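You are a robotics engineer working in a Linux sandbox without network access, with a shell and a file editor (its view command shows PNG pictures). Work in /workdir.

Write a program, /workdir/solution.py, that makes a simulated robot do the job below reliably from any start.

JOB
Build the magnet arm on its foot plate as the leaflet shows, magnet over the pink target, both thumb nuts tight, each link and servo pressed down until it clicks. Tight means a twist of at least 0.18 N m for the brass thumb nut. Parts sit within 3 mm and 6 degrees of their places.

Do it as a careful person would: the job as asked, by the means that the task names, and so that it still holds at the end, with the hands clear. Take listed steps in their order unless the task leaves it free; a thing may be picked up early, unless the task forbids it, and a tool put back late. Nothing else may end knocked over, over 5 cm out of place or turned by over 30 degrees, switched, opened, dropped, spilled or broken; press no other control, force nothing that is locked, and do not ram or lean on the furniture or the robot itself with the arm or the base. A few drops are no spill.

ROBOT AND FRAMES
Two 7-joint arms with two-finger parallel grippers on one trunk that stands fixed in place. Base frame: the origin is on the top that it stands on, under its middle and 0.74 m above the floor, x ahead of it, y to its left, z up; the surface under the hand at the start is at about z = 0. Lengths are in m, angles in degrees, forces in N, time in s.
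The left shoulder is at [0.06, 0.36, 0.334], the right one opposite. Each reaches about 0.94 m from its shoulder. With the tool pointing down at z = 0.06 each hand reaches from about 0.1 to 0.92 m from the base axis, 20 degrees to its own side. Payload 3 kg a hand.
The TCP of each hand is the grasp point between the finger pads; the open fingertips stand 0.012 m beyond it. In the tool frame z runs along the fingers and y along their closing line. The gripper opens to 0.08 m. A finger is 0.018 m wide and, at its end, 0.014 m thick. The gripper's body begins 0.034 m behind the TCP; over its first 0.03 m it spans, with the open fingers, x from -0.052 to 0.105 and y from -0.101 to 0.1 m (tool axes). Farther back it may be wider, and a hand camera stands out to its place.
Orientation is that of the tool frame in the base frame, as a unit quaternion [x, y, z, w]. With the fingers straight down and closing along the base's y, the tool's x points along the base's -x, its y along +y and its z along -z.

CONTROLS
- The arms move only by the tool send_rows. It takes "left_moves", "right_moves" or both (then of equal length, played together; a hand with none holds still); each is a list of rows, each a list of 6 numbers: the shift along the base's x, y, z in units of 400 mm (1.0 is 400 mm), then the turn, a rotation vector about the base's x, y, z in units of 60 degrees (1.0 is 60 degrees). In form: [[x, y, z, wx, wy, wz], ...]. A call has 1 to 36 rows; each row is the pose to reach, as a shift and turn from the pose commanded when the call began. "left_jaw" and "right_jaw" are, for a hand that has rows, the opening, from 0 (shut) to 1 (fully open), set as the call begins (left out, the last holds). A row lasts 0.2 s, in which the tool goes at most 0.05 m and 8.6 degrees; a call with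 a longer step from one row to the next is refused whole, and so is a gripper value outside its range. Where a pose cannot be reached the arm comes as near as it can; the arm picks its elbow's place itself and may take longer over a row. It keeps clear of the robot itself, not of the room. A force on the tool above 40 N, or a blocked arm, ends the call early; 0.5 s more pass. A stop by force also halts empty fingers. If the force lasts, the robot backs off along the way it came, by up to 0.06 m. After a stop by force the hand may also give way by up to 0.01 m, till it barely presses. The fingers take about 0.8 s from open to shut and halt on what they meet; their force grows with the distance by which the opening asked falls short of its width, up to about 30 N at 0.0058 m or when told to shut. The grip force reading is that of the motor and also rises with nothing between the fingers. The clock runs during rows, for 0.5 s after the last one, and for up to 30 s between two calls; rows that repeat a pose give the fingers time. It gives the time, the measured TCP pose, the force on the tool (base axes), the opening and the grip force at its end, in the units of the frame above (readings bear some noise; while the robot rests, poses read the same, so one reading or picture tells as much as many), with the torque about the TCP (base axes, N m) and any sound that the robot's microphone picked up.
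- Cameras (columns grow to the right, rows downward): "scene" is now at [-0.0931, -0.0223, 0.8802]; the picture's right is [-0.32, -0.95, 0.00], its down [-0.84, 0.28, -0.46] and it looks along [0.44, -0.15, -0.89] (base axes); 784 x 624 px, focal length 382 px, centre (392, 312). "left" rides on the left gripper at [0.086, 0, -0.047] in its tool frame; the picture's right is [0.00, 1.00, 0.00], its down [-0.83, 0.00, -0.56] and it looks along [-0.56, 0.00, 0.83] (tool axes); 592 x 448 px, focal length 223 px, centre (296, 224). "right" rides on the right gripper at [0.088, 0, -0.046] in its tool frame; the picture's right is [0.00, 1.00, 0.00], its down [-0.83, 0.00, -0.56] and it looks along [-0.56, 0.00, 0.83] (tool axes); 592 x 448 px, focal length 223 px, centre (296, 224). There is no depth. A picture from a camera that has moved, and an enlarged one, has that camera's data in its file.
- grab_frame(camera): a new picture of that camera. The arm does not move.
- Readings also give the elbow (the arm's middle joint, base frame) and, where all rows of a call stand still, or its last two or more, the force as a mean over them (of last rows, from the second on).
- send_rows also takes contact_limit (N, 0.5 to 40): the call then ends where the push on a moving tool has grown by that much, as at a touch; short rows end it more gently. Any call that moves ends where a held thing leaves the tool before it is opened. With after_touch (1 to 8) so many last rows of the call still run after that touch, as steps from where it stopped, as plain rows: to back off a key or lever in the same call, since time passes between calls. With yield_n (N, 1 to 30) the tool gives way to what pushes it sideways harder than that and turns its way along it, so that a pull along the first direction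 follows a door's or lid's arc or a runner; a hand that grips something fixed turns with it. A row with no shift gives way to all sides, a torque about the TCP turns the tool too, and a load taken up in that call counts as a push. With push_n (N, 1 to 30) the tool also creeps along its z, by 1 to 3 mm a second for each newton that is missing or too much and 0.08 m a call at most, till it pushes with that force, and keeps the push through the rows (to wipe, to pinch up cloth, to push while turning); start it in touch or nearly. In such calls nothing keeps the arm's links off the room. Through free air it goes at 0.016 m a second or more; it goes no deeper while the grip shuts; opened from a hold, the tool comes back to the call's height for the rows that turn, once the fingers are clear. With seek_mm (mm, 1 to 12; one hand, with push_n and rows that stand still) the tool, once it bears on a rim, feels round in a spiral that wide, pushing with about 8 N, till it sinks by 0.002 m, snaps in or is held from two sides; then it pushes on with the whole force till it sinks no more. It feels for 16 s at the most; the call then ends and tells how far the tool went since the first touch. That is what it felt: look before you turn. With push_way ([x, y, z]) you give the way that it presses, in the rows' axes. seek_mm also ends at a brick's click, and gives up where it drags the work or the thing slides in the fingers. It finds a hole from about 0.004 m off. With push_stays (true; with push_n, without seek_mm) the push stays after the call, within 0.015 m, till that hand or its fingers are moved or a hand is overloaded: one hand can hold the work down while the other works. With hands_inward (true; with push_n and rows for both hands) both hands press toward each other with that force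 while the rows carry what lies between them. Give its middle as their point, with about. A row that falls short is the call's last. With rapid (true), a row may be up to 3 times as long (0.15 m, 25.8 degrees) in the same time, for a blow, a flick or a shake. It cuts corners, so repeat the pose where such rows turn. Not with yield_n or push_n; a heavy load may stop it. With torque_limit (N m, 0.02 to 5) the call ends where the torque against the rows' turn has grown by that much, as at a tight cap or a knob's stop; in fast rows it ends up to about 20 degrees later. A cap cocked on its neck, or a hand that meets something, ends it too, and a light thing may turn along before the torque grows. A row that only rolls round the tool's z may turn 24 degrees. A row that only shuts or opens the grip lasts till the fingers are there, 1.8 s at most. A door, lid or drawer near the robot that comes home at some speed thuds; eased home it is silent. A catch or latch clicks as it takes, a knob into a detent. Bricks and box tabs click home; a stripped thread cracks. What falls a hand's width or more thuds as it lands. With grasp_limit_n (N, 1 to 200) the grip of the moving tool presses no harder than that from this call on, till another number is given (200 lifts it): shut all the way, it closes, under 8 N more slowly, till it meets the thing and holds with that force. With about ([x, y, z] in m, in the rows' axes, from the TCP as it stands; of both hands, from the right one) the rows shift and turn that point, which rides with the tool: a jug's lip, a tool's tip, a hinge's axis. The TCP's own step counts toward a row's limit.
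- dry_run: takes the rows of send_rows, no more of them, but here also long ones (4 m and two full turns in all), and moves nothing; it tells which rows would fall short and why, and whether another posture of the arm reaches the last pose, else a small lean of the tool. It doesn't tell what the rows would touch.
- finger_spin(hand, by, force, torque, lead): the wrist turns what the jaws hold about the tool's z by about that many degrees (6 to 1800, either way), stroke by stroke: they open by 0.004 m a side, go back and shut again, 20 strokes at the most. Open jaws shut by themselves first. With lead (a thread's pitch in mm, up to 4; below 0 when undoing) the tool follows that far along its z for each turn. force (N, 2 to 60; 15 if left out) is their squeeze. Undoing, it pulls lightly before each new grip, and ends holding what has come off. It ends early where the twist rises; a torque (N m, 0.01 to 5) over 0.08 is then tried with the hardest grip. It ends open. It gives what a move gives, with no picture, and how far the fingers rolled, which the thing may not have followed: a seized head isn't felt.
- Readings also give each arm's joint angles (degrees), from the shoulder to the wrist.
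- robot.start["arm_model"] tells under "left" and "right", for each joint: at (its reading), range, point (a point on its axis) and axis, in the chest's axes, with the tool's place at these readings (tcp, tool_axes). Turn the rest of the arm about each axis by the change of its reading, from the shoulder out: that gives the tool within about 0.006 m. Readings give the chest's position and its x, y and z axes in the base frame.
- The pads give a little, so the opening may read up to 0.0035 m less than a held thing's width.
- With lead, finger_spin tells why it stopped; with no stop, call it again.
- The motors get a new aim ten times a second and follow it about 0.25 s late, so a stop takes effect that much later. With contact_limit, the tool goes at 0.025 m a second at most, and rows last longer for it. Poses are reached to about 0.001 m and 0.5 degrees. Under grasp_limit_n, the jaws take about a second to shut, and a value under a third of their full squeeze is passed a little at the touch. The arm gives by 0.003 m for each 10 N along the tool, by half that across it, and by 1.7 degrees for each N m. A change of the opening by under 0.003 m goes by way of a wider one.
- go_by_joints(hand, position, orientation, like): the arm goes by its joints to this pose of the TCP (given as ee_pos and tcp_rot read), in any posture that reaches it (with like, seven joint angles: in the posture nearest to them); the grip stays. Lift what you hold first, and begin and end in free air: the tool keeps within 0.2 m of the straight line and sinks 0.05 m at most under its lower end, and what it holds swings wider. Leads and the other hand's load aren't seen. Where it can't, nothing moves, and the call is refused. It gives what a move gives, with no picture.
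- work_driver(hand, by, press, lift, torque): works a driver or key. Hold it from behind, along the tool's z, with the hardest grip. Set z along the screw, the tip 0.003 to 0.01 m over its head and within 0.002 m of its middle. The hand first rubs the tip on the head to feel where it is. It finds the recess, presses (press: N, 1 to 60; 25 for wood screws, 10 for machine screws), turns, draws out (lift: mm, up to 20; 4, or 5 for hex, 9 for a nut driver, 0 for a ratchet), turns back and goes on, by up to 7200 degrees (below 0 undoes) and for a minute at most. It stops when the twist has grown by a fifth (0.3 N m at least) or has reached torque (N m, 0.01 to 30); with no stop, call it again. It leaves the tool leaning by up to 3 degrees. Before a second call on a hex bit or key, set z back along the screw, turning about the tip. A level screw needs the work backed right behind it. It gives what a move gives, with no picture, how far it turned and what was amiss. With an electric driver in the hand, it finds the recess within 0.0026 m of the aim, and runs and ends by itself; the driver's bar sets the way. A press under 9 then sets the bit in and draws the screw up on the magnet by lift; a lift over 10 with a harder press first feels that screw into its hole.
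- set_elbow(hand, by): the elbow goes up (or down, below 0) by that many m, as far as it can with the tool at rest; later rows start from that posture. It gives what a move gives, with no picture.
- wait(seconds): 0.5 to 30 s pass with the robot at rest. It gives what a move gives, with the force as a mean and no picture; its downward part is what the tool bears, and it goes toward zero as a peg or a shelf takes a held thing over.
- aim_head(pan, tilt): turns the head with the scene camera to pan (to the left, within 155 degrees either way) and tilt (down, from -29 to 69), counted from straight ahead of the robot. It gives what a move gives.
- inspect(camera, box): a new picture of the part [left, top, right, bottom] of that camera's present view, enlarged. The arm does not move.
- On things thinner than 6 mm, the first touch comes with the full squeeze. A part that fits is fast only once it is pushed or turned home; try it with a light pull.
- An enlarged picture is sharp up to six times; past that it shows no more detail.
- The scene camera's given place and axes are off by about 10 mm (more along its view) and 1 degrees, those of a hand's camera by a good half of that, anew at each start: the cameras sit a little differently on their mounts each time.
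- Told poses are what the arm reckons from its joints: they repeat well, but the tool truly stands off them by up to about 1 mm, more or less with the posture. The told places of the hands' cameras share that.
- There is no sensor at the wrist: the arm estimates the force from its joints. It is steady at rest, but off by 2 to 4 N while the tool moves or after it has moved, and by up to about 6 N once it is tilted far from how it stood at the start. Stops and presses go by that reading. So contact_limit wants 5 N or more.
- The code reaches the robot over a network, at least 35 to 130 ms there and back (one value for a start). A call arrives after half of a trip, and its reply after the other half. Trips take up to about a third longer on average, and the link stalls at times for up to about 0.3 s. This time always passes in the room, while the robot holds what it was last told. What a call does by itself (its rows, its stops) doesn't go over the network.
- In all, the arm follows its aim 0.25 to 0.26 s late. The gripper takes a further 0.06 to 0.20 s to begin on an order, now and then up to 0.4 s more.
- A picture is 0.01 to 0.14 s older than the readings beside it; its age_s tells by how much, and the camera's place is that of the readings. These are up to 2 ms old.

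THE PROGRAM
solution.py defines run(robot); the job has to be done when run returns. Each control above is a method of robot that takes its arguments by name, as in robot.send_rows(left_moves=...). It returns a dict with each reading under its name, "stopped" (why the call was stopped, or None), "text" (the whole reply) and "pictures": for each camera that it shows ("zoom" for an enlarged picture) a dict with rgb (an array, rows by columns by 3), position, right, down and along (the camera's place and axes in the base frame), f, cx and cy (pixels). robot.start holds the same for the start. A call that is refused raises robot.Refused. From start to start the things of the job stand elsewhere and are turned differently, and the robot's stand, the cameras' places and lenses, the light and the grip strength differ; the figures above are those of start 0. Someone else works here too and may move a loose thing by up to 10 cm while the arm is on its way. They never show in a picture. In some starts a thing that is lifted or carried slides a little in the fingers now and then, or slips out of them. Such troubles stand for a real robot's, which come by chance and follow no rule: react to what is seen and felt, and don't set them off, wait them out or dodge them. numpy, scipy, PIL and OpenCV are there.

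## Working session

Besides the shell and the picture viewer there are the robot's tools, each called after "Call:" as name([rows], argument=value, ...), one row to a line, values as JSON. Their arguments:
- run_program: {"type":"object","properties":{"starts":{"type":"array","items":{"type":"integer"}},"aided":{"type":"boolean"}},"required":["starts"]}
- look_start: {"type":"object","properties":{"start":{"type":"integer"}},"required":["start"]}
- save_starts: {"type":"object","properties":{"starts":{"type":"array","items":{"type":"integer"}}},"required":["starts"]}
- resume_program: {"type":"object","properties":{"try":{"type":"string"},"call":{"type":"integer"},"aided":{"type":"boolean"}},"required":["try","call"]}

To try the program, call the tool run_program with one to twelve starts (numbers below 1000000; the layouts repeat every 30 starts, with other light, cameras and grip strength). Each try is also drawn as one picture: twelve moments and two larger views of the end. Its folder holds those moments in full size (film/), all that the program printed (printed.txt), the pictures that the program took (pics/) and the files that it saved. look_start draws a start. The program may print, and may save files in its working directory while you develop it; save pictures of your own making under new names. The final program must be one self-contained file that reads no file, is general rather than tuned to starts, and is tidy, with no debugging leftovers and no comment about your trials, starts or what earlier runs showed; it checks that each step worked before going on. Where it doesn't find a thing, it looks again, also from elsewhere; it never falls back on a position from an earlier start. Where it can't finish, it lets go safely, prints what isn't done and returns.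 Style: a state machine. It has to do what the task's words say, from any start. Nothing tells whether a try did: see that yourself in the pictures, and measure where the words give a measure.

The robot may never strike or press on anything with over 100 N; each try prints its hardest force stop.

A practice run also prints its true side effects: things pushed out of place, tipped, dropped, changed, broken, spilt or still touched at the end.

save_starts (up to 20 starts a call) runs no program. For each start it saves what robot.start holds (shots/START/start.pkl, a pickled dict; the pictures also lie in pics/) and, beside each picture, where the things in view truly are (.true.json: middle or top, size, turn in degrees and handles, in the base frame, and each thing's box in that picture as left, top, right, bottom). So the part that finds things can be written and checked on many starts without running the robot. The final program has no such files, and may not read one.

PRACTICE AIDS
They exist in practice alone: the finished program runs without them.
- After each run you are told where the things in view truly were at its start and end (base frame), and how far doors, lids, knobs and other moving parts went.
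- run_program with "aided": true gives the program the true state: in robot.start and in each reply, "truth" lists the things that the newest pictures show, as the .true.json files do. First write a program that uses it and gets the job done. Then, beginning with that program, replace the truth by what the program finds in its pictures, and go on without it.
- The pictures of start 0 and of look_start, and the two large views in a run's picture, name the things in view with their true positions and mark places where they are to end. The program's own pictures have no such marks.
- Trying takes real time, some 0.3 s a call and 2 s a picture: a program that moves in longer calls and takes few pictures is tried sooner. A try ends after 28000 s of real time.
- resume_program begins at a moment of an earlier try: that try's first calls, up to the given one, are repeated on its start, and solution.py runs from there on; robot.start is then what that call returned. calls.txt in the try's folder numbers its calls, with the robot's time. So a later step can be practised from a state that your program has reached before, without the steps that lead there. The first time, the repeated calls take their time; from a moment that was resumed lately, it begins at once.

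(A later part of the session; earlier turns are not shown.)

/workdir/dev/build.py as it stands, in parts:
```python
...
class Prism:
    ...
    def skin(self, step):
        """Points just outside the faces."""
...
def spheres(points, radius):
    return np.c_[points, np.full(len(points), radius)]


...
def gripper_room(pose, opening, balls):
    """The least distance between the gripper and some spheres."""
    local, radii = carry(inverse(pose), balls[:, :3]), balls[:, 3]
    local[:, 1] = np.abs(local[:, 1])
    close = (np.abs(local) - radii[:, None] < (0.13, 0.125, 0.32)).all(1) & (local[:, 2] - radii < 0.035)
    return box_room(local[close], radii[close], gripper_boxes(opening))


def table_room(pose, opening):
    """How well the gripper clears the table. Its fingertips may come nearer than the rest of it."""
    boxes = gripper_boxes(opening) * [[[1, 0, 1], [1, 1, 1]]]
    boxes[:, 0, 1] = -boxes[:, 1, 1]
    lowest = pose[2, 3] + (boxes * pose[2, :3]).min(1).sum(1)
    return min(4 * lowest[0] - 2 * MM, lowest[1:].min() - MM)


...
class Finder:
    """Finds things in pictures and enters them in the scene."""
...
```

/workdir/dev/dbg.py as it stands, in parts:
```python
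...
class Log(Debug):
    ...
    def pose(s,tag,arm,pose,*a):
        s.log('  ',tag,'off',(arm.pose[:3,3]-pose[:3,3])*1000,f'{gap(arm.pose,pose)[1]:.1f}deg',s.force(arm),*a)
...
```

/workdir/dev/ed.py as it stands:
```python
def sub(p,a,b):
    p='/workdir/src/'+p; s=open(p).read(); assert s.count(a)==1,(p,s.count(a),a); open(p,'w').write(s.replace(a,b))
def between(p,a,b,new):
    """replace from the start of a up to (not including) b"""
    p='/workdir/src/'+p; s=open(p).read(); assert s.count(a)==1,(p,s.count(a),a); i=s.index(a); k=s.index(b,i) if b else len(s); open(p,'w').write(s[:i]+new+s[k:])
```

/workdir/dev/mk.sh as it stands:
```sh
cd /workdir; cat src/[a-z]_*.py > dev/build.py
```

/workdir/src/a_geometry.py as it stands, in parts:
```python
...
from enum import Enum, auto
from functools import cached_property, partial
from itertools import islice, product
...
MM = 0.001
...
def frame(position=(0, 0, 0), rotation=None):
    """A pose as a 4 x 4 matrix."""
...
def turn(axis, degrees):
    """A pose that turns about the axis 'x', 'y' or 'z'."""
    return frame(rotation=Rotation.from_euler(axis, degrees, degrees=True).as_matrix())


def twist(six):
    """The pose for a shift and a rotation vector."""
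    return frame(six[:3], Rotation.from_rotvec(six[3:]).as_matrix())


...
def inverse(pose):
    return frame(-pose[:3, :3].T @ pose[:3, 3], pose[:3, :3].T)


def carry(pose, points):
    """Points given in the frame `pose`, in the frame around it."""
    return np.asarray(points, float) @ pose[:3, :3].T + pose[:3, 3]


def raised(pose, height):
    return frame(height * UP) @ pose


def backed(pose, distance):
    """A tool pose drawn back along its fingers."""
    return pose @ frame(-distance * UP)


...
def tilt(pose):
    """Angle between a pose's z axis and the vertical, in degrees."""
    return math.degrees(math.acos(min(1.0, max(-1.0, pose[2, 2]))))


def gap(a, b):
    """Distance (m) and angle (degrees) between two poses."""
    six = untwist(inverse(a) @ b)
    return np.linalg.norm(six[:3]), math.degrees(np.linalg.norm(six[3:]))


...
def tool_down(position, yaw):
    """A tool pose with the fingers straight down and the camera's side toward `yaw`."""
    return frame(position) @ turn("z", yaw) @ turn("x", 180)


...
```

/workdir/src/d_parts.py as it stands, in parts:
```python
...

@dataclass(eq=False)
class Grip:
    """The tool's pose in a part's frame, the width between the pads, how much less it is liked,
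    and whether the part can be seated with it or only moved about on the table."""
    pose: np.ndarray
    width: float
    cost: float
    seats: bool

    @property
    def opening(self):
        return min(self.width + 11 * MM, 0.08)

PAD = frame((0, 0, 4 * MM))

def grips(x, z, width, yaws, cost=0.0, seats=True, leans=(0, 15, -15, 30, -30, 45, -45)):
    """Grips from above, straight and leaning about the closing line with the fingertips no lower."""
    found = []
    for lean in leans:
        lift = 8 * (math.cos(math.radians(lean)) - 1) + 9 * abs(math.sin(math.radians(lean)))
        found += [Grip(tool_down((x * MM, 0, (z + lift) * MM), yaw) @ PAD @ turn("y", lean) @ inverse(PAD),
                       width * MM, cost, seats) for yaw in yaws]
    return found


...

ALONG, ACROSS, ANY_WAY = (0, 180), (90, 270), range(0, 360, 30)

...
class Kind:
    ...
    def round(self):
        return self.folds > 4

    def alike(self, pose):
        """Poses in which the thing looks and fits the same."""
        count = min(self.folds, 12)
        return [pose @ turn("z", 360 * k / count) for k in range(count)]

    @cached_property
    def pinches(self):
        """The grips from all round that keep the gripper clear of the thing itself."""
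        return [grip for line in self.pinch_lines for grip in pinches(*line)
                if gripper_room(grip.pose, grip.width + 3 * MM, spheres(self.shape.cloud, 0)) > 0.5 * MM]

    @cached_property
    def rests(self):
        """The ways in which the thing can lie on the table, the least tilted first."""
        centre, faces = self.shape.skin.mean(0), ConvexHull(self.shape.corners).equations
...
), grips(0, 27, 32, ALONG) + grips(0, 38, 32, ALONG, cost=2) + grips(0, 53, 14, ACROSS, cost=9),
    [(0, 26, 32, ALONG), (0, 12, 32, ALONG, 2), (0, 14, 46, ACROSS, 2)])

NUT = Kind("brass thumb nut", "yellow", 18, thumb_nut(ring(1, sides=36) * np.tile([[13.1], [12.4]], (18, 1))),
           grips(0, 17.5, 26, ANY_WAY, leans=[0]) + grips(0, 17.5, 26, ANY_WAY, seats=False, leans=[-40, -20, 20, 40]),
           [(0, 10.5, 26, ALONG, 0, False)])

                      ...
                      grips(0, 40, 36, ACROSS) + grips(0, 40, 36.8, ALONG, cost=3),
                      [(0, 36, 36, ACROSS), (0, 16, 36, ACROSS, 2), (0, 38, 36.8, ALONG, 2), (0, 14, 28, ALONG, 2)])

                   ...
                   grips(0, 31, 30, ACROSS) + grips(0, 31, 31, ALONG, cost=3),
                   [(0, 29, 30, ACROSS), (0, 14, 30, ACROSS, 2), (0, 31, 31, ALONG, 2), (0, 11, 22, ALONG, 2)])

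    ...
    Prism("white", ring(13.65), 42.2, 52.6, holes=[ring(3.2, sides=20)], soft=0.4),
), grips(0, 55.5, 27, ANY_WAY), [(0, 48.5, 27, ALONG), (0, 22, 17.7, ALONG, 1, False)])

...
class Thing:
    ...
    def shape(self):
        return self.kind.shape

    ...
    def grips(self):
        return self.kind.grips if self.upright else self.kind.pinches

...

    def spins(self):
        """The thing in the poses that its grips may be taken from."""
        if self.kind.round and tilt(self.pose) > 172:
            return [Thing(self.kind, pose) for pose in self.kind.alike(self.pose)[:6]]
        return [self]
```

```bash
cd /workdir; cat dev/dbg.py dev/lg.sh dev/rep.py dev/p1.py dev/q5.py dev/ed.py; ls runs | tail -20; df -h /workdir | tail -1
```

```text
from build import *
import build, pickle, time, traceback, os, zlib, io, resource
np.set_printoptions(precision=2,suppress=True,linewidth=220)
NAMED={}
for k,v in vars(build).items():
    if isinstance(v,Kind):
        NAMED[k]=v; NAMED[k+'.shape']=v.shape
        for i,g in enumerate(v.grips): NAMED[f'{k}.{i}']=g
for i,s in enumerate(STEPS): NAMED[f'step{i}']=s
IDS={id(v):k for k,v in NAMED.items()}
def dumps(job):
    class P(pickle.Pickler):
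        def persistent_id(s,o):
            if o is job.rig.robot: return 'robot'
            if isinstance(o,np.ndarray) and o.ndim==3 and o.shape[0]>200 and o.shape[2]==3: return 'none'
            return IDS.get(id(o))
    b=io.BytesIO(); P(b).dump(job); return zlib.compress(b.getvalue(),1)
def loads(data,robot):
    class U(pickle.Unpickler):
        def persistent_load(s,k): return robot if k=='robot' else None if k=='none' else NAMED[k]
    return U(io.BytesIO(zlib.decompress(data))).load()
def overlay(view,items,im=None,col=(0,255,0)):
    im=view.rgb.copy() if im is None else im
    for shape,pose in items:
        _,p=shape.seen_from(carry(inverse(pose),view.eye),2)
        u=np.round(view.pixels(carry(pose,p))).astype(int); u=u[view.shows(u,1)]
        im[u[:,1],u[:,0]]=col; im[u[:,1],u[:,0]+1]=col
    return im
def fmt(x):
    if isinstance(x,(float,np.floating)): return f'{x:.3g}'
    if isinstance(x,np.ndarray): return np.array2string(x,precision=3 if np.abs(x).max(initial=0)<1 else 1,separator=',').replace(' ','')
    if isinstance(x,(list,tuple)): return '['+','.join(map(fmt,x))+']'
    return str(x)
class Log(Debug):
    def __init__(s,robot,n=0,stop=None):
        s.f=open('log.txt','w'); s.n=n; s.truth=robot.start.get('truth') or []; s.r=robot.start; s.stop=stop; s.job=None; s.k=0; s.short=[]; s.cpu=time.process_time()
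        os.makedirs('ck',exist_ok=True); os.makedirs('ov',exist_ok=True); s.rec=open('rec.pkl','wb'); s.save(0,'start',{},robot.start)
    def save(s,n,control,args,reply):
        if reply: reply=dict(reply,pictures={k:{a:b for a,b in v.items() if a!='rgb'} for k,v in (reply.get('pictures') or {}).items()})
        pickle.dump((n,control,args,reply),s.rec); s.rec.flush()
    def log(s,*a):
        print(f"{s.n} {s.r['clock']:.0f}s",*map(fmt,a),file=s.f,flush=True)
        if a[0]=='TROUBLE': s.short.append(f'[{s.n} {a[1]}]')
    def call(s,control,args,reply):
        s.n+=1; s.save(s.n,control,args,reply)
        if reply is None: return s.log('  refused',control)
        if 'clock' in reply: s.r=reply
        if reply.get('truth') and reply.get('pictures'): s.truth=reply['truth']
        notes=[l for l in reply['text'].splitlines() if l.startswith('heard') or control in('finger_spin',) and ('roll' in l or 'turn' in l)]
        if reply.get('stopped') or notes: s.log('  ',control,{k:v for k,v in args.items() if 'moves' not in k and k not in('position','like','orientation')},reply.get('stopped'),*notes)
    def true(s,name,centre):
        T=s.truth['things'] if isinstance(s.truth,dict) else s.truth
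        T=[t for t in T if t['name']==name]
        return min(T,key=lambda t:math.dist(t['centre'],centre)) if T else None
    def found(s,camera,view,kind,fit,**k):
        real={CORE_IN_BLOCK:BLOCK}.get(kind,kind); c=carry(fit.pose,real.shape.middle); t=s.true('drilled wood block' if real is BLOCK else kind.name,c); e=''
        if t:
            w=360/min(kind.folds,12); e=f"err {fmt((c-t['centre'])*1000)} yaw {(heading(fit.pose)-t['yaw']+w/2)%w-w/2:.1f}"+(f" truetilt {t['tilt']}" if t['tilt'] else '')
        s.k+=1; name=f"{s.n:04d}_{s.k%10}_{kind.name.split()[0]}"
        s.log(' fit',camera.name,kind.name,f'score {fit.score:.2f} n{fit.count} px/mm {view.scale(c)/1000:.1f} at',c,f'{heading(fit.pose):.1f} tilt {math.degrees(math.acos(np.clip(fit.pose[2,2],-1,1))):.1f}',e,*[f'{a} {fmt(b)}' for a,b in k.items()])
        if 'neighbour' not in k or fit.score<.45: cv2.imwrite(f'ov/{name}.jpg',overlay(view,[(kind.shape,fit.pose)])[:,:,::-1],[1,92])
    def state(s,job,state):
        s.job=job; now=time.process_time(); s.log('==',state.name,f'(cpu {now-s.cpu:.1f})' if now-s.cpu>1.5 else '')
        open(f'ck/{s.n}_{state.name}.z','wb').write(dumps(job)); s.cpu=time.process_time()
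        if s.stop and s.stop(job,state): raise SystemExit
    def plan(s,p):
        g=p.grip; t=f"{'' if p.step else 'MOVE '}{p.thing.kind.name} {p.arm.name} grip {p.thing.kind.grips.index(g) if g in p.thing.kind.grips else '?'} yaw {heading(g.pose):.0f} lean {math.degrees(math.asin(np.clip(g.pose[2,0],-1,1))):.0f} cost {p.cost:.1f}"
        s.log('PLAN',t,'from',p.thing.pose[:2,3],'to',p.goal[:3,3]); s.short.append(('' if p.step else 'MOVE-')+p.thing.kind.name.split()[0])
    def force(s,arm):
        return 'F '+fmt(arm.read('ft_force'))+' T '+fmt(arm.read('wrist_torque'))+f' w {arm.width*1000:.1f}'
    def pose(s,tag,arm,pose,*a):
        s.log('  ',tag,'off',(arm.pose[:3,3]-pose[:3,3])*1000,f'{gap(arm.pose,pose)[1]:.1f}deg',s.force(arm),*a)
    def seat(s,tag,job):
        arm,g=job.plan.arm,job.plan.goal; h=arm.held.pose; six=untwist(inverse(g)@h)
        s.log('  ',tag,'off',(h[:3,3]-g[:3,3])*1000,'rot',np.degrees(six[3:]),s.force(arm))
def drive(robot,stop=None,resume=None,patch=None):
    n=int(os.path.basename(resume).split('_')[0]) if resume else 0
    L=DEV[0]=Log(robot,n,stop)
    try:
        if resume:
            job=loads(open(resume,'rb').read(),robot); job.rig.readings=robot.start if 'clock' in robot.start else job.rig.readings
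            if patch: patch(job)
            job.run(State[os.path.basename(resume).split('_',1)[1][:-2]])
        else: Job(robot).run()
    except SystemExit: pass
    except Exception: traceback.print_exc(limit=-3,file=sys.stdout); traceback.print_exc(file=L.f)
    print(' '.join(L.short)[-900:],f"| built {len(L.job.scene.built)-1} t {L.r['clock']:.0f} calls {L.n} cpu {time.process_time():.0f} mem {resource.getrusage(0).ru_maxrss//1000}")
import sys
# lg.sh run from to
awk -v a=${2:-0} -v b=${3:-99999} '$1>=a && $1<=b' /workdir/runs/$1/log.txt | grep -v "neighbour\| top \|reconcile\|== \(GRASP\|ALIGN\|INSERT\|PRESS\|RELEASE\|CHOOSE\|APPROACH\|RECOVER\|TIGHTEN\)\| sight " | sed -e 's/; the commanded pose now lies.*got//' -e 's/the force on the tool changed by as much as was asked/TOUCH/' -e 's/ at \[[^]]*\] [-0-9.]* / /' -e 's/stopped in row/row/' -e 's/ px.mm / x/' -e 's/ score / /' -e 's/   */ /g' -e 's/brass thumb //' -e 's/ magnet / /' -e "s/'//g" | cut -c1-${4:-210}
"""replay recorded replies offline: job,state=replay(run, 'ck name')"""
from dbg import *
import glob,json
from mont import mont
class Done(BaseException): pass
class Replay:
    class Refused(Exception): pass
    def __init__(s,run,n):
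        s.run=run; s.rec={}; f=open(f'{run}/rec.pkl','rb')
        try:
            while True: r=pickle.load(f); s.rec[r[0]]=r
        except EOFError: pass
        files=sorted(glob.glob(f'{run}/pics/*.png'),key=lambda p:int(os.path.basename(p).split('_')[0])); s.files={}; want=[(k,c) for k,r in sorted(s.rec.items()) if k>min(s.rec) and r[3] for c in r[3]['pictures']]
        s.files=dict(zip(want[::-1],files[::-1]))
        s.n=n; s.start=s.reply(min(s.rec))
    def reply(s,n):
        r=s.rec[n][3]
        if r is None: raise s.Refused('recorded')
        r=dict(r); r['pictures']={k:dict(v) for k,v in r['pictures'].items()}
        for k,v in r['pictures'].items():
            g=s.files.get((n,k)) or f'{s.run}/pics/000_{k}.png'
            v['rgb']=cv2.imread(g)[:,:,::-1].copy() if os.path.exists(g) else None
        return r
    def __getattr__(s,control):
        def f(**k):
            s.n+=1
            if s.n not in s.rec or s.rec[s.n][1]!=control: raise Done(f'{s.n} wanted {control} {k}')
            return s.reply(s.n)
        return f
class Show(Log):
    def __init__(s,robot,n):
        s.f=sys.stdout; s.n=n; s.truth=[]; s.r={'clock':0}; s.short=[]; s.k=0; s.fits=[]
    def save(s,*a): pass
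    def state(s,job,state): s.log('==',state.name)
    def found(s,camera,view,kind,fit,**k):
        s.fits.append((view,kind,fit)); os.makedirs('/tmp/w/ov',exist_ok=True); d=os.getcwd(); os.chdir('/tmp/w'); Log.found(s,camera,view,kind,fit,**k); os.chdir(d)
def load(run,ck,show=True):
    run='/workdir/runs/'+run; n=int(ck.split('_')[0]); R=Replay(run,n)
    if show: DEV[0]=Show(R,n)
    return loads(open(f'{run}/ck/{ck}.z','rb').read(),R)
from data import *
import json,sys,time
from multiprocessing import Pool
def truth(s):
    T={}
    for c in ('scene','left','right'):
        for t in json.load(open(f'/workdir/shots/{s}/pics/000_{c}.true.json'))['things']: T[(t['name'],tuple(t['centre']))]=t
    if s in STARTS: return truths(data(s))
    return list(T.values())
class Fake:
    class Refused(Exception): pass
    def __init__(s,st): s.start=dict(st); s.r=dict(st,stopped=None,text=''); s.n=0
    def put(s,h,T,j): s.r=dict(s.r); s.r[h+'_ee_pos']=T[:3,3]; s.r[h+'_tcp_rot']=Rotation.from_matrix(T[:3,:3]).as_quat(); s.r[h+'_joint angles']=j; return s.r
    def go_by_joints(s,hand,position,orientation,like): s.n+=1; return s.put(hand,frame(position,Rotation.from_quat(orientation).as_matrix()),np.array(like))
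    def send_rows(s,**k):
        for a in s.rig.arms:
            if a.name+'_moves' in k:
                w=np.array(k[a.name+'_moves'][-1])*np.repeat([.4,math.pi/3],3); T=a.pose; T=frame(T[:3,3]+w[:3],Rotation.from_rotvec(w[3:]).as_matrix()@T[:3,:3]); J=a.kinematics.postures(T)
                if not len(J): raise s.Refused('unreachable')
                s.put(a.name,T,J[np.abs(J-a.joints).max(1).argmin()])
                if a.name+'_jaw' in k: s.r[a.name+'_grip_width']=k[a.name+'_jaw']*.08
        return s.r
def world(s):
    R=Fake(pickle.load(open(f'/workdir/shots/{s}/start.pkl','rb'))); j=Job(R); R.rig=j.rig; sc=j.scene; T=truth(s)
    for a in j.rig.arms: a.glide(raised(a.pose,.08))
    j.park_both()
    ly=[t for t in T if t['name']=='magnet arm leaflet'][0]['centre'][1]; ty=pickle.load(open('ty.pkl','rb'))[s]
    sc.built=[Thing(PLATE,frame([.355,ty,0])@turn('z',-90))]; sc.wall=ty-.61; sc.bare[:]=(Ground.X[:,None]>0.0)&(Ground.X[:,None]<.6)&(Ground.Y>sc.wall)&(Ground.Y<.5)
    for t in T:
        if t['name'] in KN: sc.loose.append(Thing(KN[t['name']],tpose(t)))
        elif 'wood' in t['name']: sc.loose.append(Thing(BLOCK,tpose(t)))
        elif 'leaflet' in t['name']: sc.leaflets.append(Thing(CARD,tpose(t)@frame([0,-.0965,0])))

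    return j,R
OFF=.168
def one(s):
    j,R=world(s); sc=j.scene; out=[]; t0=time.process_time(); fails=0
    while len(sc.built)<len(STEPS):
        n=len(sc.built)
        if STEPS[n].kind in sc.missing() and not any(t.kind is STEPS[n].kind for t in sc.loose): sc.built.append(Thing(STEPS[n].kind,sc.seat(n))); out.append('-'); continue
        p=None
        try:
            j.choose(); p=j.plan; a,th,g=p.arm,p.thing,p.grip
            j.free_space(a); pose,acc=j.pick_access(sc.space(a,[th])); a.jaws(g.opening); sc.space(a).travel(acc.far,acc.joints); a.glide(pose)
            a.jaws(g.width); sc.forget(th); a.load=Load(th.kind,inverse(g.pose),g.width); a.shift(lift_of(th.kind)*UP); sp=sc.space(a); sp.travel(*j.sight_line(sp,j.tool_at_goal())); a.glide(j.tool_at_goal()); j.let_go()
            (sc.built if p.step else sc.loose).append(Thing(th.kind,p.goal))
            lean=round(math.degrees(math.acos(min(1,-g.pose[2,2]))))
            out.append(f"{'' if p.step else 'MOVE'}{th.kind.name.split()[0][:4]}:{a.name[0]}{p.cost:.0f}"+(f'/{lean}' if lean else ''))
        except Trouble as e:
            out.append(f'[{STEPS[n].kind.name}: {e}]'); fails+=1
            if p:
                j.planner.dislike(p); p.arm.load=None
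                if p.thing not in sc.loose: sc.loose.append(p.thing)
                p.arm.shift(.05*UP)
            if not p or fails>6:
                sc.forget([t for t in sc.loose if t.kind is STEPS[n].kind][0]); sc.built.append(Thing(STEPS[n].kind,sc.seat(n)))
        if len(out)>30: break
    return f'{s} {time.process_time()-t0:.0f}s hops {R.n} '+' '.join(out)
if __name__=='__main__':
    if sys.argv[1:]==['off']:
        C=pickle.load(open('cams.pkl','rb'))
        for s in STARTS: print(C[s]['plate'][:2,3],C[s]['plate'][1,3]-[t for t in truths(data(s)) if t['name']=='magnet arm leaflet'][0]['centre'][1])
    else:
      with Pool(2) as p:
        for r in p.imap(one,[int(a) for a in sys.argv[1:]] or range(20)): print(r,flush=True)
from dbg import *
for k in Finder.ORDER:
    t=time.time(); P=k.pinches; R=k.rests
    print(k.name,len(P),'twins',len(k.twins),'rests',[(round(tilt(r)),round(math.degrees(math.atan2(-r[2,1],-r[2,0]))),round(carry(r,k.shape.corners)[:,2].min()*1000,1)) for r in R],f'{time.time()-t:.1f}s')
    ok=lambda r,g:(r@g.pose)[2,2]<-.55 and table_room(r@g.pose,g.opening)>.5*MM
    V=[[np.array([ok(v,g) for g in P]) for v in k.alike(r)] for r in R]
    print('    ',[[int(max((V[i][0]&v).sum() for v in V[m])) for m in range(len(R))] for i in range(len(R))][:9])
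def sub(p,a,b):
    p='/workdir/src/'+p; s=open(p).read(); assert s.count(a)==1,(p,s.count(a),a); open(p,'w').write(s.replace(a,b))
def between(p,a,b,new):
    """replace from the start of a up to (not including) b"""
    p='/workdir/src/'+p; s=open(p).read(); assert s.count(a)==1,(p,s.count(a),a); i=s.index(a); k=s.index(b,i) if b else len(s); open(p,'w').write(s[:i]+new+s[k:])
018_start3
019_start0
019_start3
019_start5
019_start9
020_start0
020_start3
021_start4
021_start7
022_start4
023_start4
024_start30
024_start31
024_start32
024_start35
024_start36
024_start38
024_start40
024_start41
024_start46
/dev/vda        252G  2.9G   79G   4% /
```

```bash
cd /workdir; grep -l "slipped\|left the tool" runs/*/log.txt; grep -h -B6 -A3 "slipped" runs/*/log.txt | cut -c1-200 | head -70; cd dev; export OMP_NUM_THREADS=1 OPENBLAS_NUM_THREADS=1; sh mk.sh; python -B q5.py
```

```text
runs/019_start3/log.txt
runs/024_start40/log.txt
runs/024_start46/log.txt
237 687s == GRASP 
239 690s    down off [0.391,-0.04,-0.046] 0.4deg F [-0.8,0.3,-1.1] T [0.05,-0.01,0.16] w 39.5
240 691s    shut off [0.391,-0.04,0.154] 0.5deg F [-0.8,0.6,-1.1] T [0.08,-0.03,0.16] w 25.2 0.026
241 692s == ALIGN 
241 692s sight [-0.96,-0.91,-0.89,-0.89,-0.88,-0.88]
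242 695s    go_by_joints {'hand': 'right'} stopped (right hand): the held thing left the tool; the commanded pose is now the measured one
242 695s TROUBLE the brass thumb nut slipped out of the right hand
242 695s == RECOVER 
244 698s == SEARCH 
248 701s  fit scene brass thumb nut score 0.67 n221 px/mm 2.1 at [0.347,0.197,0.008] -0.0 tilt 0.1 err [0.781,-0.178,-0.182] yaw -11.0 top 0.722 paint 0.864 spill 0
--
128 196s == GRASP 
130 199s    down off [-0.932,0.341,0.487] 0.2deg F [2.1,-1.3,1.1] T [0.01,0.19,-0.07] w 37.2
131 200s    shut off [-0.932,0.141,0.387] 0.3deg F [2.8,-1.9,0.5] T [0.14,0.28,0.02] w 24.8 0.026
132 201s == ALIGN 
132 201s sight [-0.96,-0.91,-0.9,-0.9,-0.88,-0.87]
133 204s    go_by_joints {'hand': 'left'} stopped (left hand): the held thing left the tool; the commanded pose is now the measured one
133 204s TROUBLE the brass thumb nut slipped out of the left hand
133 204s == RECOVER 
135 206s == SEARCH 
140 211s  fit scene brass thumb nut score 0.66 n110 px/mm 1.8 at [0.425,0.161,0.008] 0.0 tilt 0.1 err [1.6,-0.3,-0.2] yaw 5.0 top 0.697 paint 0.835 spill 0
--
230 339s    mouth off [0.4,-0.1,9.7] rot [-0.137,-0.107,0.016] F [-0.6,0.5,-0.8] T [-0.2,-0.21,-0.11] w 24.7
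231 344s    send_rows {'push_n': 8, 'seek_mm': 3, 'push_way': [0, 0, -1]} stopped in row 2 (right hand): it sank and bears again, or is held from two sides; the commanded pose is now the measured one
231 344s    seek off [0.,-0.9,6.7] rot [0.186,0.379,-0.15] F [0.1,-0.1,-0.8] T [-0.07,-0.23,-0.08] w 24.7
231 344s TROUBLE the brass thumb nut does not find its way in
231 344s == RECOVER 
232 345s    send_rows {} stopped in row 5 (right hand): the held thing left the tool; the commanded pose is now the measured one
232 345s TROUBLE the brass thumb nut slipped out of the right hand
232 345s == RECOVER 
234 348s == SEARCH 
253 370s  fit left brass thumb nut score 0.23 n132 px/mm 2.7 at [0.32,-0.048,0.009] 0.0 tilt 1.5 err [-34.,-34.5,-53.1] yaw -15.0 top 0.908 paint 0.719 spill 0
yellow link 587 twins 8 rests [(0, -180, np.float64(0.0)), (90, 90, np.float64(-0.0)), (90, -90, np.float64(-0.0)), (90, 0, np.float64(0.0)), (90, -180, np.float64(0.0)), (126, 90, np.float64(-0.0)), (126, -90, np.float64(-0.0)), (174, 180, np.float64(-0.0))] 0.4s
     [[246, 1, 1, 8, 4, 0, 0, 0], [1, 40, 0, 0, 0, 0, 0, 0], [1, 0, 40, 0, 0, 0, 0, 0], [8, 0, 0, 68, 0, 0, 0, 4], [4, 0, 0, 0, 60, 0, 0, 10], [0, 0, 0, 0, 0, 0, 0, 0], [0, 0, 0, 0, 0, 0, 0, 0], [0, 0, 0, 4, 10, 0, 0, 146]]
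red link 666 twins 4 rests [(0, -180, np.float64(0.0)), (90, 90, np.float64(-0.0)), (90, -180, np.float64(-0.0)), (180, 0, np.float64(0.0))] 0.6s
     [[120, 5, 5, 0], [5, 118, 0, 4], [5, 0, 117, 4], [0, 4, 4, 112]]
blue magnet bracket 500 twins 4 rests [(0, -180, np.float64(0.0)), (90, 90, np.float64(-0.0)), (90, -90, np.float64(-0.0)), (90, 0, np.float64(0.0)), (90, 180, np.float64(0.0)), (180, 0, np.float64(-0.0))] 0.1s
     [[60, 0, 0, 1, 1, 0], [0, 48, 0, 0, 0, 0], [0, 0, 48, 0, 0, 0], [1, 0, 0, 66, 0, 0], [1, 0, 0, 0, 66, 0], [0, 0, 0, 0, 0, 18]]
base servo 376 twins 2 rests [(0, -180, np.float64(0.0)), (48, -180, np.float64(-0.0)), (90, 90, np.float64(-0.0)), (143, 90, np.float64(0.0)), (180, 0, np.float64(0.0))] 0.2s
     [[82, 42, 0, 0, 0], [42, 47, 0, 0, 0], [0, 0, 36, 24, 0], [0, 0, 24, 62, 38], [0, 0, 0, 38, 144]]
shoulder servo 670 twins 4 rests [(0, -180, np.float64(0.0)), (82, 90, np.float64(-0.0)), (90, 0, np.float64(0.0)), (180, 0, np.float64(0.0))] 0.2s
     [[142, 8, 1, 0], [8, 95, 0, 1], [1, 0, 90, 1], [0, 1, 1, 164]]
elbow servo 688 twins 4 rests [(0, -180, np.float64(0.0)), (79, 90, np.float64(-0.0)), (90, 0, np.float64(0.0)), (90, 61, np.float64(0.0)), (90, -61, np.float64(0.0)), (138, 90, np.float64(-0.0)), (180, 0, np.float64(0.0))] 0.2s
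     [[144, 9, 0, 0, 0, 0, 0], [9, 92, 0, 0, 0, 34, 0], [0, 0, 80, 0, 0, 0, 0], [0, 0, 0, 0, 0, 0, 0], [0, 0, 0, 0, 0, 0, 0], [0, 34, 0, 0, 0, 95, 48], [0, 0, 0, 0, 0, 48, 184]]
grey turntable 1152 twins 4 rests [(0, -180, np.float64(0.0)), (90, 94, np.float64(-0.0)), (90, -104, np.float64(-0.0)), (90, -140, np.float64(-0.0)), (90, 4, np.float64(0.0)), (90, -41, np.float64(0.0)), (96, 158, np.float64(0.0)), (96, 22, np.float64(-0.0)), (98, 122, np.float64(-0.0)), (98, 59, np.float64(-0.0)), (118, 180, np.float64(-0.0)), (180, 0, np.float64(-0.0))] 0.4s
     [[36, 0, 0, 0, 0, 0, 0, 0, 0, 0, 0, 0], [0, 66, 48, 0, 0, 18, 0, 0, 18, 0, 0, 0], [0, 48, 96, 40, 0, 0, 0, 0, 0, 46, 0, 0], [0, 0, 40, 88, 18, 0, 0, 48, 0, 45, 6, 0], [0, 0, 0, 18, 66, 0, 34, 52, 0, 6, 34, 0], [0, 18, 0, 0, 0, 88, 48, 0, 45, 0, 6, 0], [0, 0, 0, 0, 34, 48, 89, 35, 6, 0, 34, 7], [0, 0, 0, 48, 52, 0, 35, 89, 0, 6, 34, 7], [0, 18, 0, 0, 0, 45, 6, 0, 60, 0, 0, 8]]
red magnet coil 284 twins 2 rests [(0, -180, np.float64(0.0)), (83, 0, np.float64(-0.1)), (180, 0, np.float64(0.0))] 0.1s
     [[58, 6, 0], [6, 77, 0], [0, 0, 48]]
brass thumb nut 192 twins 2 rests [(0, -180, np.float64(0.0)), (38, 0, np.float64(-0.1)), (90, 0, np.float64(-0.2)), (180, 0, np.float64(0.0))] 0.1s
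     [[32, 17, 0, 0], [17, 42, 17, 0], [0, 17, 48, 0], [0, 0, 0, 6]]
steel magnet core 240 twins 2 rests [(0, -180, np.float64(0.0)), (87, 0, np.float64(-0.0)), (180, 0, np.float64(0.0))] 0.1s
     [[60, 0, 0], [0, 21, 0], [0, 0, 16]]
```

```bash
cd /workdir/dev; cat > /tmp/e.py <<'EOF'
from ed import *
sub('a_geometry.py','from functools import cached_property, partial','from functools import cache, cached_property, partial')
sub('a_geometry.py','''def gap(a, b):''','''def lean(tool):
    """Angle between a tool's fingers and straight down, in degrees."""
    return 180 - tilt(tool)


def gap(a, b):''')
between('d_parts.py','def grips(x, z, width','ALONG, ACROSS, ANY_WAY =','''def grips(x, z, width, yaws, cost=0.0, seats=True, angles=(0, 15, -15, 30, -30, 45, -45)):
    """Grips from above, straight and leaning about the closing line with the fingertips no lower."""
    found = []
    for angle in angles:
        lift = 8 * (math.cos(math.radians(angle)) - 1) + 9 * abs(math.sin(math.radians(angle)))
        found += [Grip(tool_down((x * MM, 0, (z + lift) * MM), yaw) @ PAD @ turn("y", angle) @ inverse(PAD),
                       width * MM, cost, seats) for yaw in yaws]
    return found


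def pinches(x, z, width, yaws, cost=0.0, seats=True, face=0):
    """Grips from all round a closing line, with that line in the middle of the pads or nearer their ends.
    Where the faces reach `face` mm around the line, the pads may also stay that much short of it."""
    offsets = [(0, 0), (0, 4), (4, 4), (-4, 4)] + [(aside, face) for aside in (0, 6, -6) if face]
    return [Grip(tool_down((x * MM, 0, z * MM), yaw) @ turn("y", angle) @ frame(-PAD[:3, 3] - (aside * MM, 0, back * MM)),
                 width * MM, cost + abs(aside) / 3 + back / 2, seats)
            for yaw, angle, (aside, back) in product(yaws, range(0, 360, 15), offsets)]


''')
between('d_parts.py','    @cached_property\n    def pinches(self):','    @cached_property\n    def twins','''    def grounded(self, pose, floor=0.0):
        """A pose moved up or down until the thing touches a floor."""
        return raised(pose, floor - carry(pose, self.shape.corners)[:, 2].min())

    @cached_property
    def centre(self):
        return self.shape.skin.mean(0)

    @cached_property
    def pinches(self):
        """The grips from all round that keep the gripper clear of the thing itself."""
        own = spheres(self.shape.cloud, 0)
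        return [grip for line in self.pinch_lines for grip in pinches(*line) if all(
            gripper_room(backed(grip.pose, back), grip.width + 3 * MM, own) > 0.5 * MM for back in (0, 0.015))]

    @cached_property
    def rests(self):
        """The ways in which the thing can lie on the table, the least tilted first."""
        faces, found = ConvexHull(self.shape.corners).equations, []
        heights = -(faces[:, :3] @ self.centre + faces[:, 3])
        for face, height in sorted(zip(faces, heights), key=lambda pair: pair[1]):
            stable = height < heights[faces[:, :3] @ face[:3] > 0.8].min() + 0.2 * MM
            stable &= (faces[:, :3] @ (self.centre + height * face[:3]) + faces[:, 3]).max() < 0.3 * MM
            slope, yaw = math.degrees(math.acos(np.clip(-face[2], -1, 1))), math.degrees(math.atan2(face[1], face[0]))
            rest = raised(turn("y", slope) @ turn("z", 0 if self.round or abs(face[2]) > 0.999 else -yaw), -face[3])
            if (stable or slope < 1) and height < 4 * self.shape.high[1] and all(
                    pose[2, :3] @ rest[2, :3] < 0.9 for other in found for pose in self.alike(other)):
                found.append(rest)
        return sorted(found, key=tilt)

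    @cache
    def landing(self, grip, number):
        """How a thing held with a grip is let go over the origin so that it comes to lie in one of its rests:
        flat if the gripper clears the table so, else on an edge over which it tips back. None if it cannot be."""
        for tip, rest in product((0, 10, -10, 20, -20, 30, -30, 45, -45), self.alike(self.rests[number])):
            if abs((rest @ grip.pose)[2, 1]) < 0.2 and lean(rest @ grip.pose @ turn("y", tip)) < 65:
                rest = frame(-carry(rest, self.shape.middle) * (1, 1, 0)) @ rest
                edge = carry(rest, self.shape.corners)
                tipped = [twist(np.r_[0, 0, 0, math.radians(share * tip) * (rest @ grip.pose)[:3, 1]]) for share in (1, 1.4, 1.7)]
                edge = edge[carry(tipped[0], edge)[:, 2].argmin()]
                tipped = [self.grounded(frame(edge) @ pose @ frame(-edge) @ rest) for pose in tipped]
                rising = np.diff([carry(pose, self.centre)[2] for pose in tipped]).min() >= 0
                if rising and table_room(tipped[0] @ grip.pose, grip.opening) > MM:
                    return Goal(tipped[0], rest, abs(tip) / 5)
        return None

''')
sub('d_parts.py','''ALONG, ACROSS, ANY_WAY =''','''@dataclass
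class Goal:
    """Where a thing is let go, where it then comes to lie, and how much less that is liked."""
    pose: np.ndarray
    settled: np.ndarray
    cost: float = 0.0

    def moved(self, motion):
        return Goal(motion @ self.pose, motion @ self.settled, self.cost)


ALONG, ACROSS, ANY_WAY =''')
sub('d_parts.py','leans=[0]','angles=[0]')
sub('d_parts.py','leans=[-40','angles=[-40')
sub('d_parts.py','[(0, 26, 32, ALONG), (0, 12, 32, ALONG, 2), (0, 14, 46, ACROSS, 2)]','[(0, 26, 32, ALONG), (0, 12, 32, ALONG, 2), (0, 14, 46, ACROSS, 2, False, 13)]')
sub('d_parts.py','[(0, 10.5, 26, ALONG, 0, False)]','[(0, 10.5, 26, ANY_WAY, 0, False), (0, 8.5, 26, ANY_WAY, 1, False)]')
sub('d_parts.py','[(0, 48.5, 27, ALONG), (0, 22, 17.7, ALONG, 1, False)]','[(0, 48.5, 27, ALONG), (0, 22, 17.7, ANY_WAY, 1, False)]')
sub('d_parts.py','[(0, 36, 36, ACROSS), (0, 16, 36, ACROSS, 2),','[(0, 36, 36, ACROSS, 0, True, 10), (0, 16, 36, ACROSS, 2, False, 10),')
sub('d_parts.py','(0, 14, 28, ALONG, 2)]','(0, 14, 28, ALONG, 2, False, 10)]')
sub('d_parts.py','[(0, 29, 30, ACROSS), (0, 14, 30, ACROSS, 2), (0, 31, 31, ALONG, 2), (0, 11, 22, ALONG, 2)]','[(0, 29, 30, ACROSS, 0, True, 8), (0, 14, 30, ACROSS, 2, False, 8), (0, 31, 31, ALONG, 2),\n                    (0, 11, 22, ALONG, 2, False, 8)]')
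between('d_parts.py','    def spins(self):',None,'')
EOF
export OMP_NUM_THREADS=1 OPENBLAS_NUM_THREADS=1; python -B - < /tmp/e.py; sed -i '/^    def lay(self, pose):/,$!b' ../src/d_parts.py; tail -12 ../src/d_parts.py; sh mk.sh
cat > q5.py <<'EOF'
from dbg import *
for k in Finder.ORDER:
    t=time.time(); P=k.pinches; R=k.rests
    print(k.name,len(P),'twins',len(k.twins),'rests',[(round(tilt(r)),round(math.degrees(math.atan2(-r[2,1],-r[2,0])))) for r in R],f'{time.time()-t:.1f}s')
    ok=lambda r,g:lean(r@g.pose)<62 and table_room(r@g.pose,g.opening)>.5*MM
    out=[]
    for i,r in enumerate(R[1:],1):
        G=[g for g in P if ok(r,g)]; row=[]
        for m in range(len(R)):
            if m!=i and tilt(R[m])<tilt(r)+10:
                L=[l for l in (k.landing(g,m) for g in G) if l]
                if L: row.append(f'{m}:{len(L)}/{min(l.cost for l in L)*5:.0f}')
        out.append(f'{i}({len(G)})->'+','.join(row))
    print('    ',' '.join(out),f'{time.time()-t:.1f}s')
EOF
python -B q5.py
```

```text
        return tilt(self.pose) < 8

    @property
    def grips(self):
        return self.kind.grips if self.upright else self.kind.pinches

    def lay(self, pose):
        """Takes a measured pose. A round thing that has fallen over is reckoned with its y axis level."""
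        self.pose = pose
        if self.kind.round and 8 <= tilt(pose) <= 172:
            self.pose = pose @ turn("z", math.degrees(math.atan2(-pose[2, 1], -pose[2, 0])))

yellow link 587 twins 8 rests [(0, -180), (90, 90), (90, -90), (174, 180)] 0.7s
     1(40)->0:25/0 2(40)->0:25/0 3(146)-> 0.8s
red link 666 twins 4 rests [(0, -180), (90, 90), (90, -180), (180, 0)] 1.2s
     1(118)->0:21/0 2(119)->0:18/0 3(160)->1:80/0,2:80/0 1.5s
blue magnet bracket 500 twins 4 rests [(0, -180), (90, 90), (90, -90), (90, 0), (90, 180), (180, 0)] 0.3s
     1(48)->0:16/10 2(48)->0:16/10 3(76)->0:45/0 4(74)->0:44/0 5(18)-> 0.4s
base servo 470 twins 2 rests [(0, -180), (48, -180), (90, 90), (143, 90), (180, 0)] 0.4s
     1(52)->0:51/0 2(66)->0:7/10 3(104)->2:98/0 4(208)->1:10/30,2:102/0,3:102/0 0.6s
shoulder servo 1062 twins 4 rests [(0, -180), (82, 90), (90, 0), (180, 0)] 0.6s
     1(172)->0:41/0 2(125)->0:31/0 3(310)->1:120/0,2:110/0 1.0s
elbow servo 1066 twins 4 rests [(0, -180), (79, 90), (90, 0), (180, 0)] 0.5s
     1(165)->0:42/0 2(107)->0:22/0 3(319)->1:150/10,2:109/0 0.9s
grey turntable 1152 twins 4 rests [(0, -180), (118, 180), (180, 0)] 0.7s
     1(64)->0:14/30 2(288)->1:36/0 0.9s
red magnet coil 952 twins 2 rests [(0, -180), (83, 0), (180, 0)] 0.4s
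     1(77)->0:11/0 2(336)->1:228/10 1.5s
brass thumb nut 2304 twins 2 rests [(0, -180), (38, 0), (90, 0), (180, 0)] 0.7s
     1(76)->0:76/0 2(96)->0:44/10,1:84/0 3(156)->2:12/10 1.6s
steel magnet core 240 twins 2 rests [(87, 0)] 0.1s
      0.1s
```

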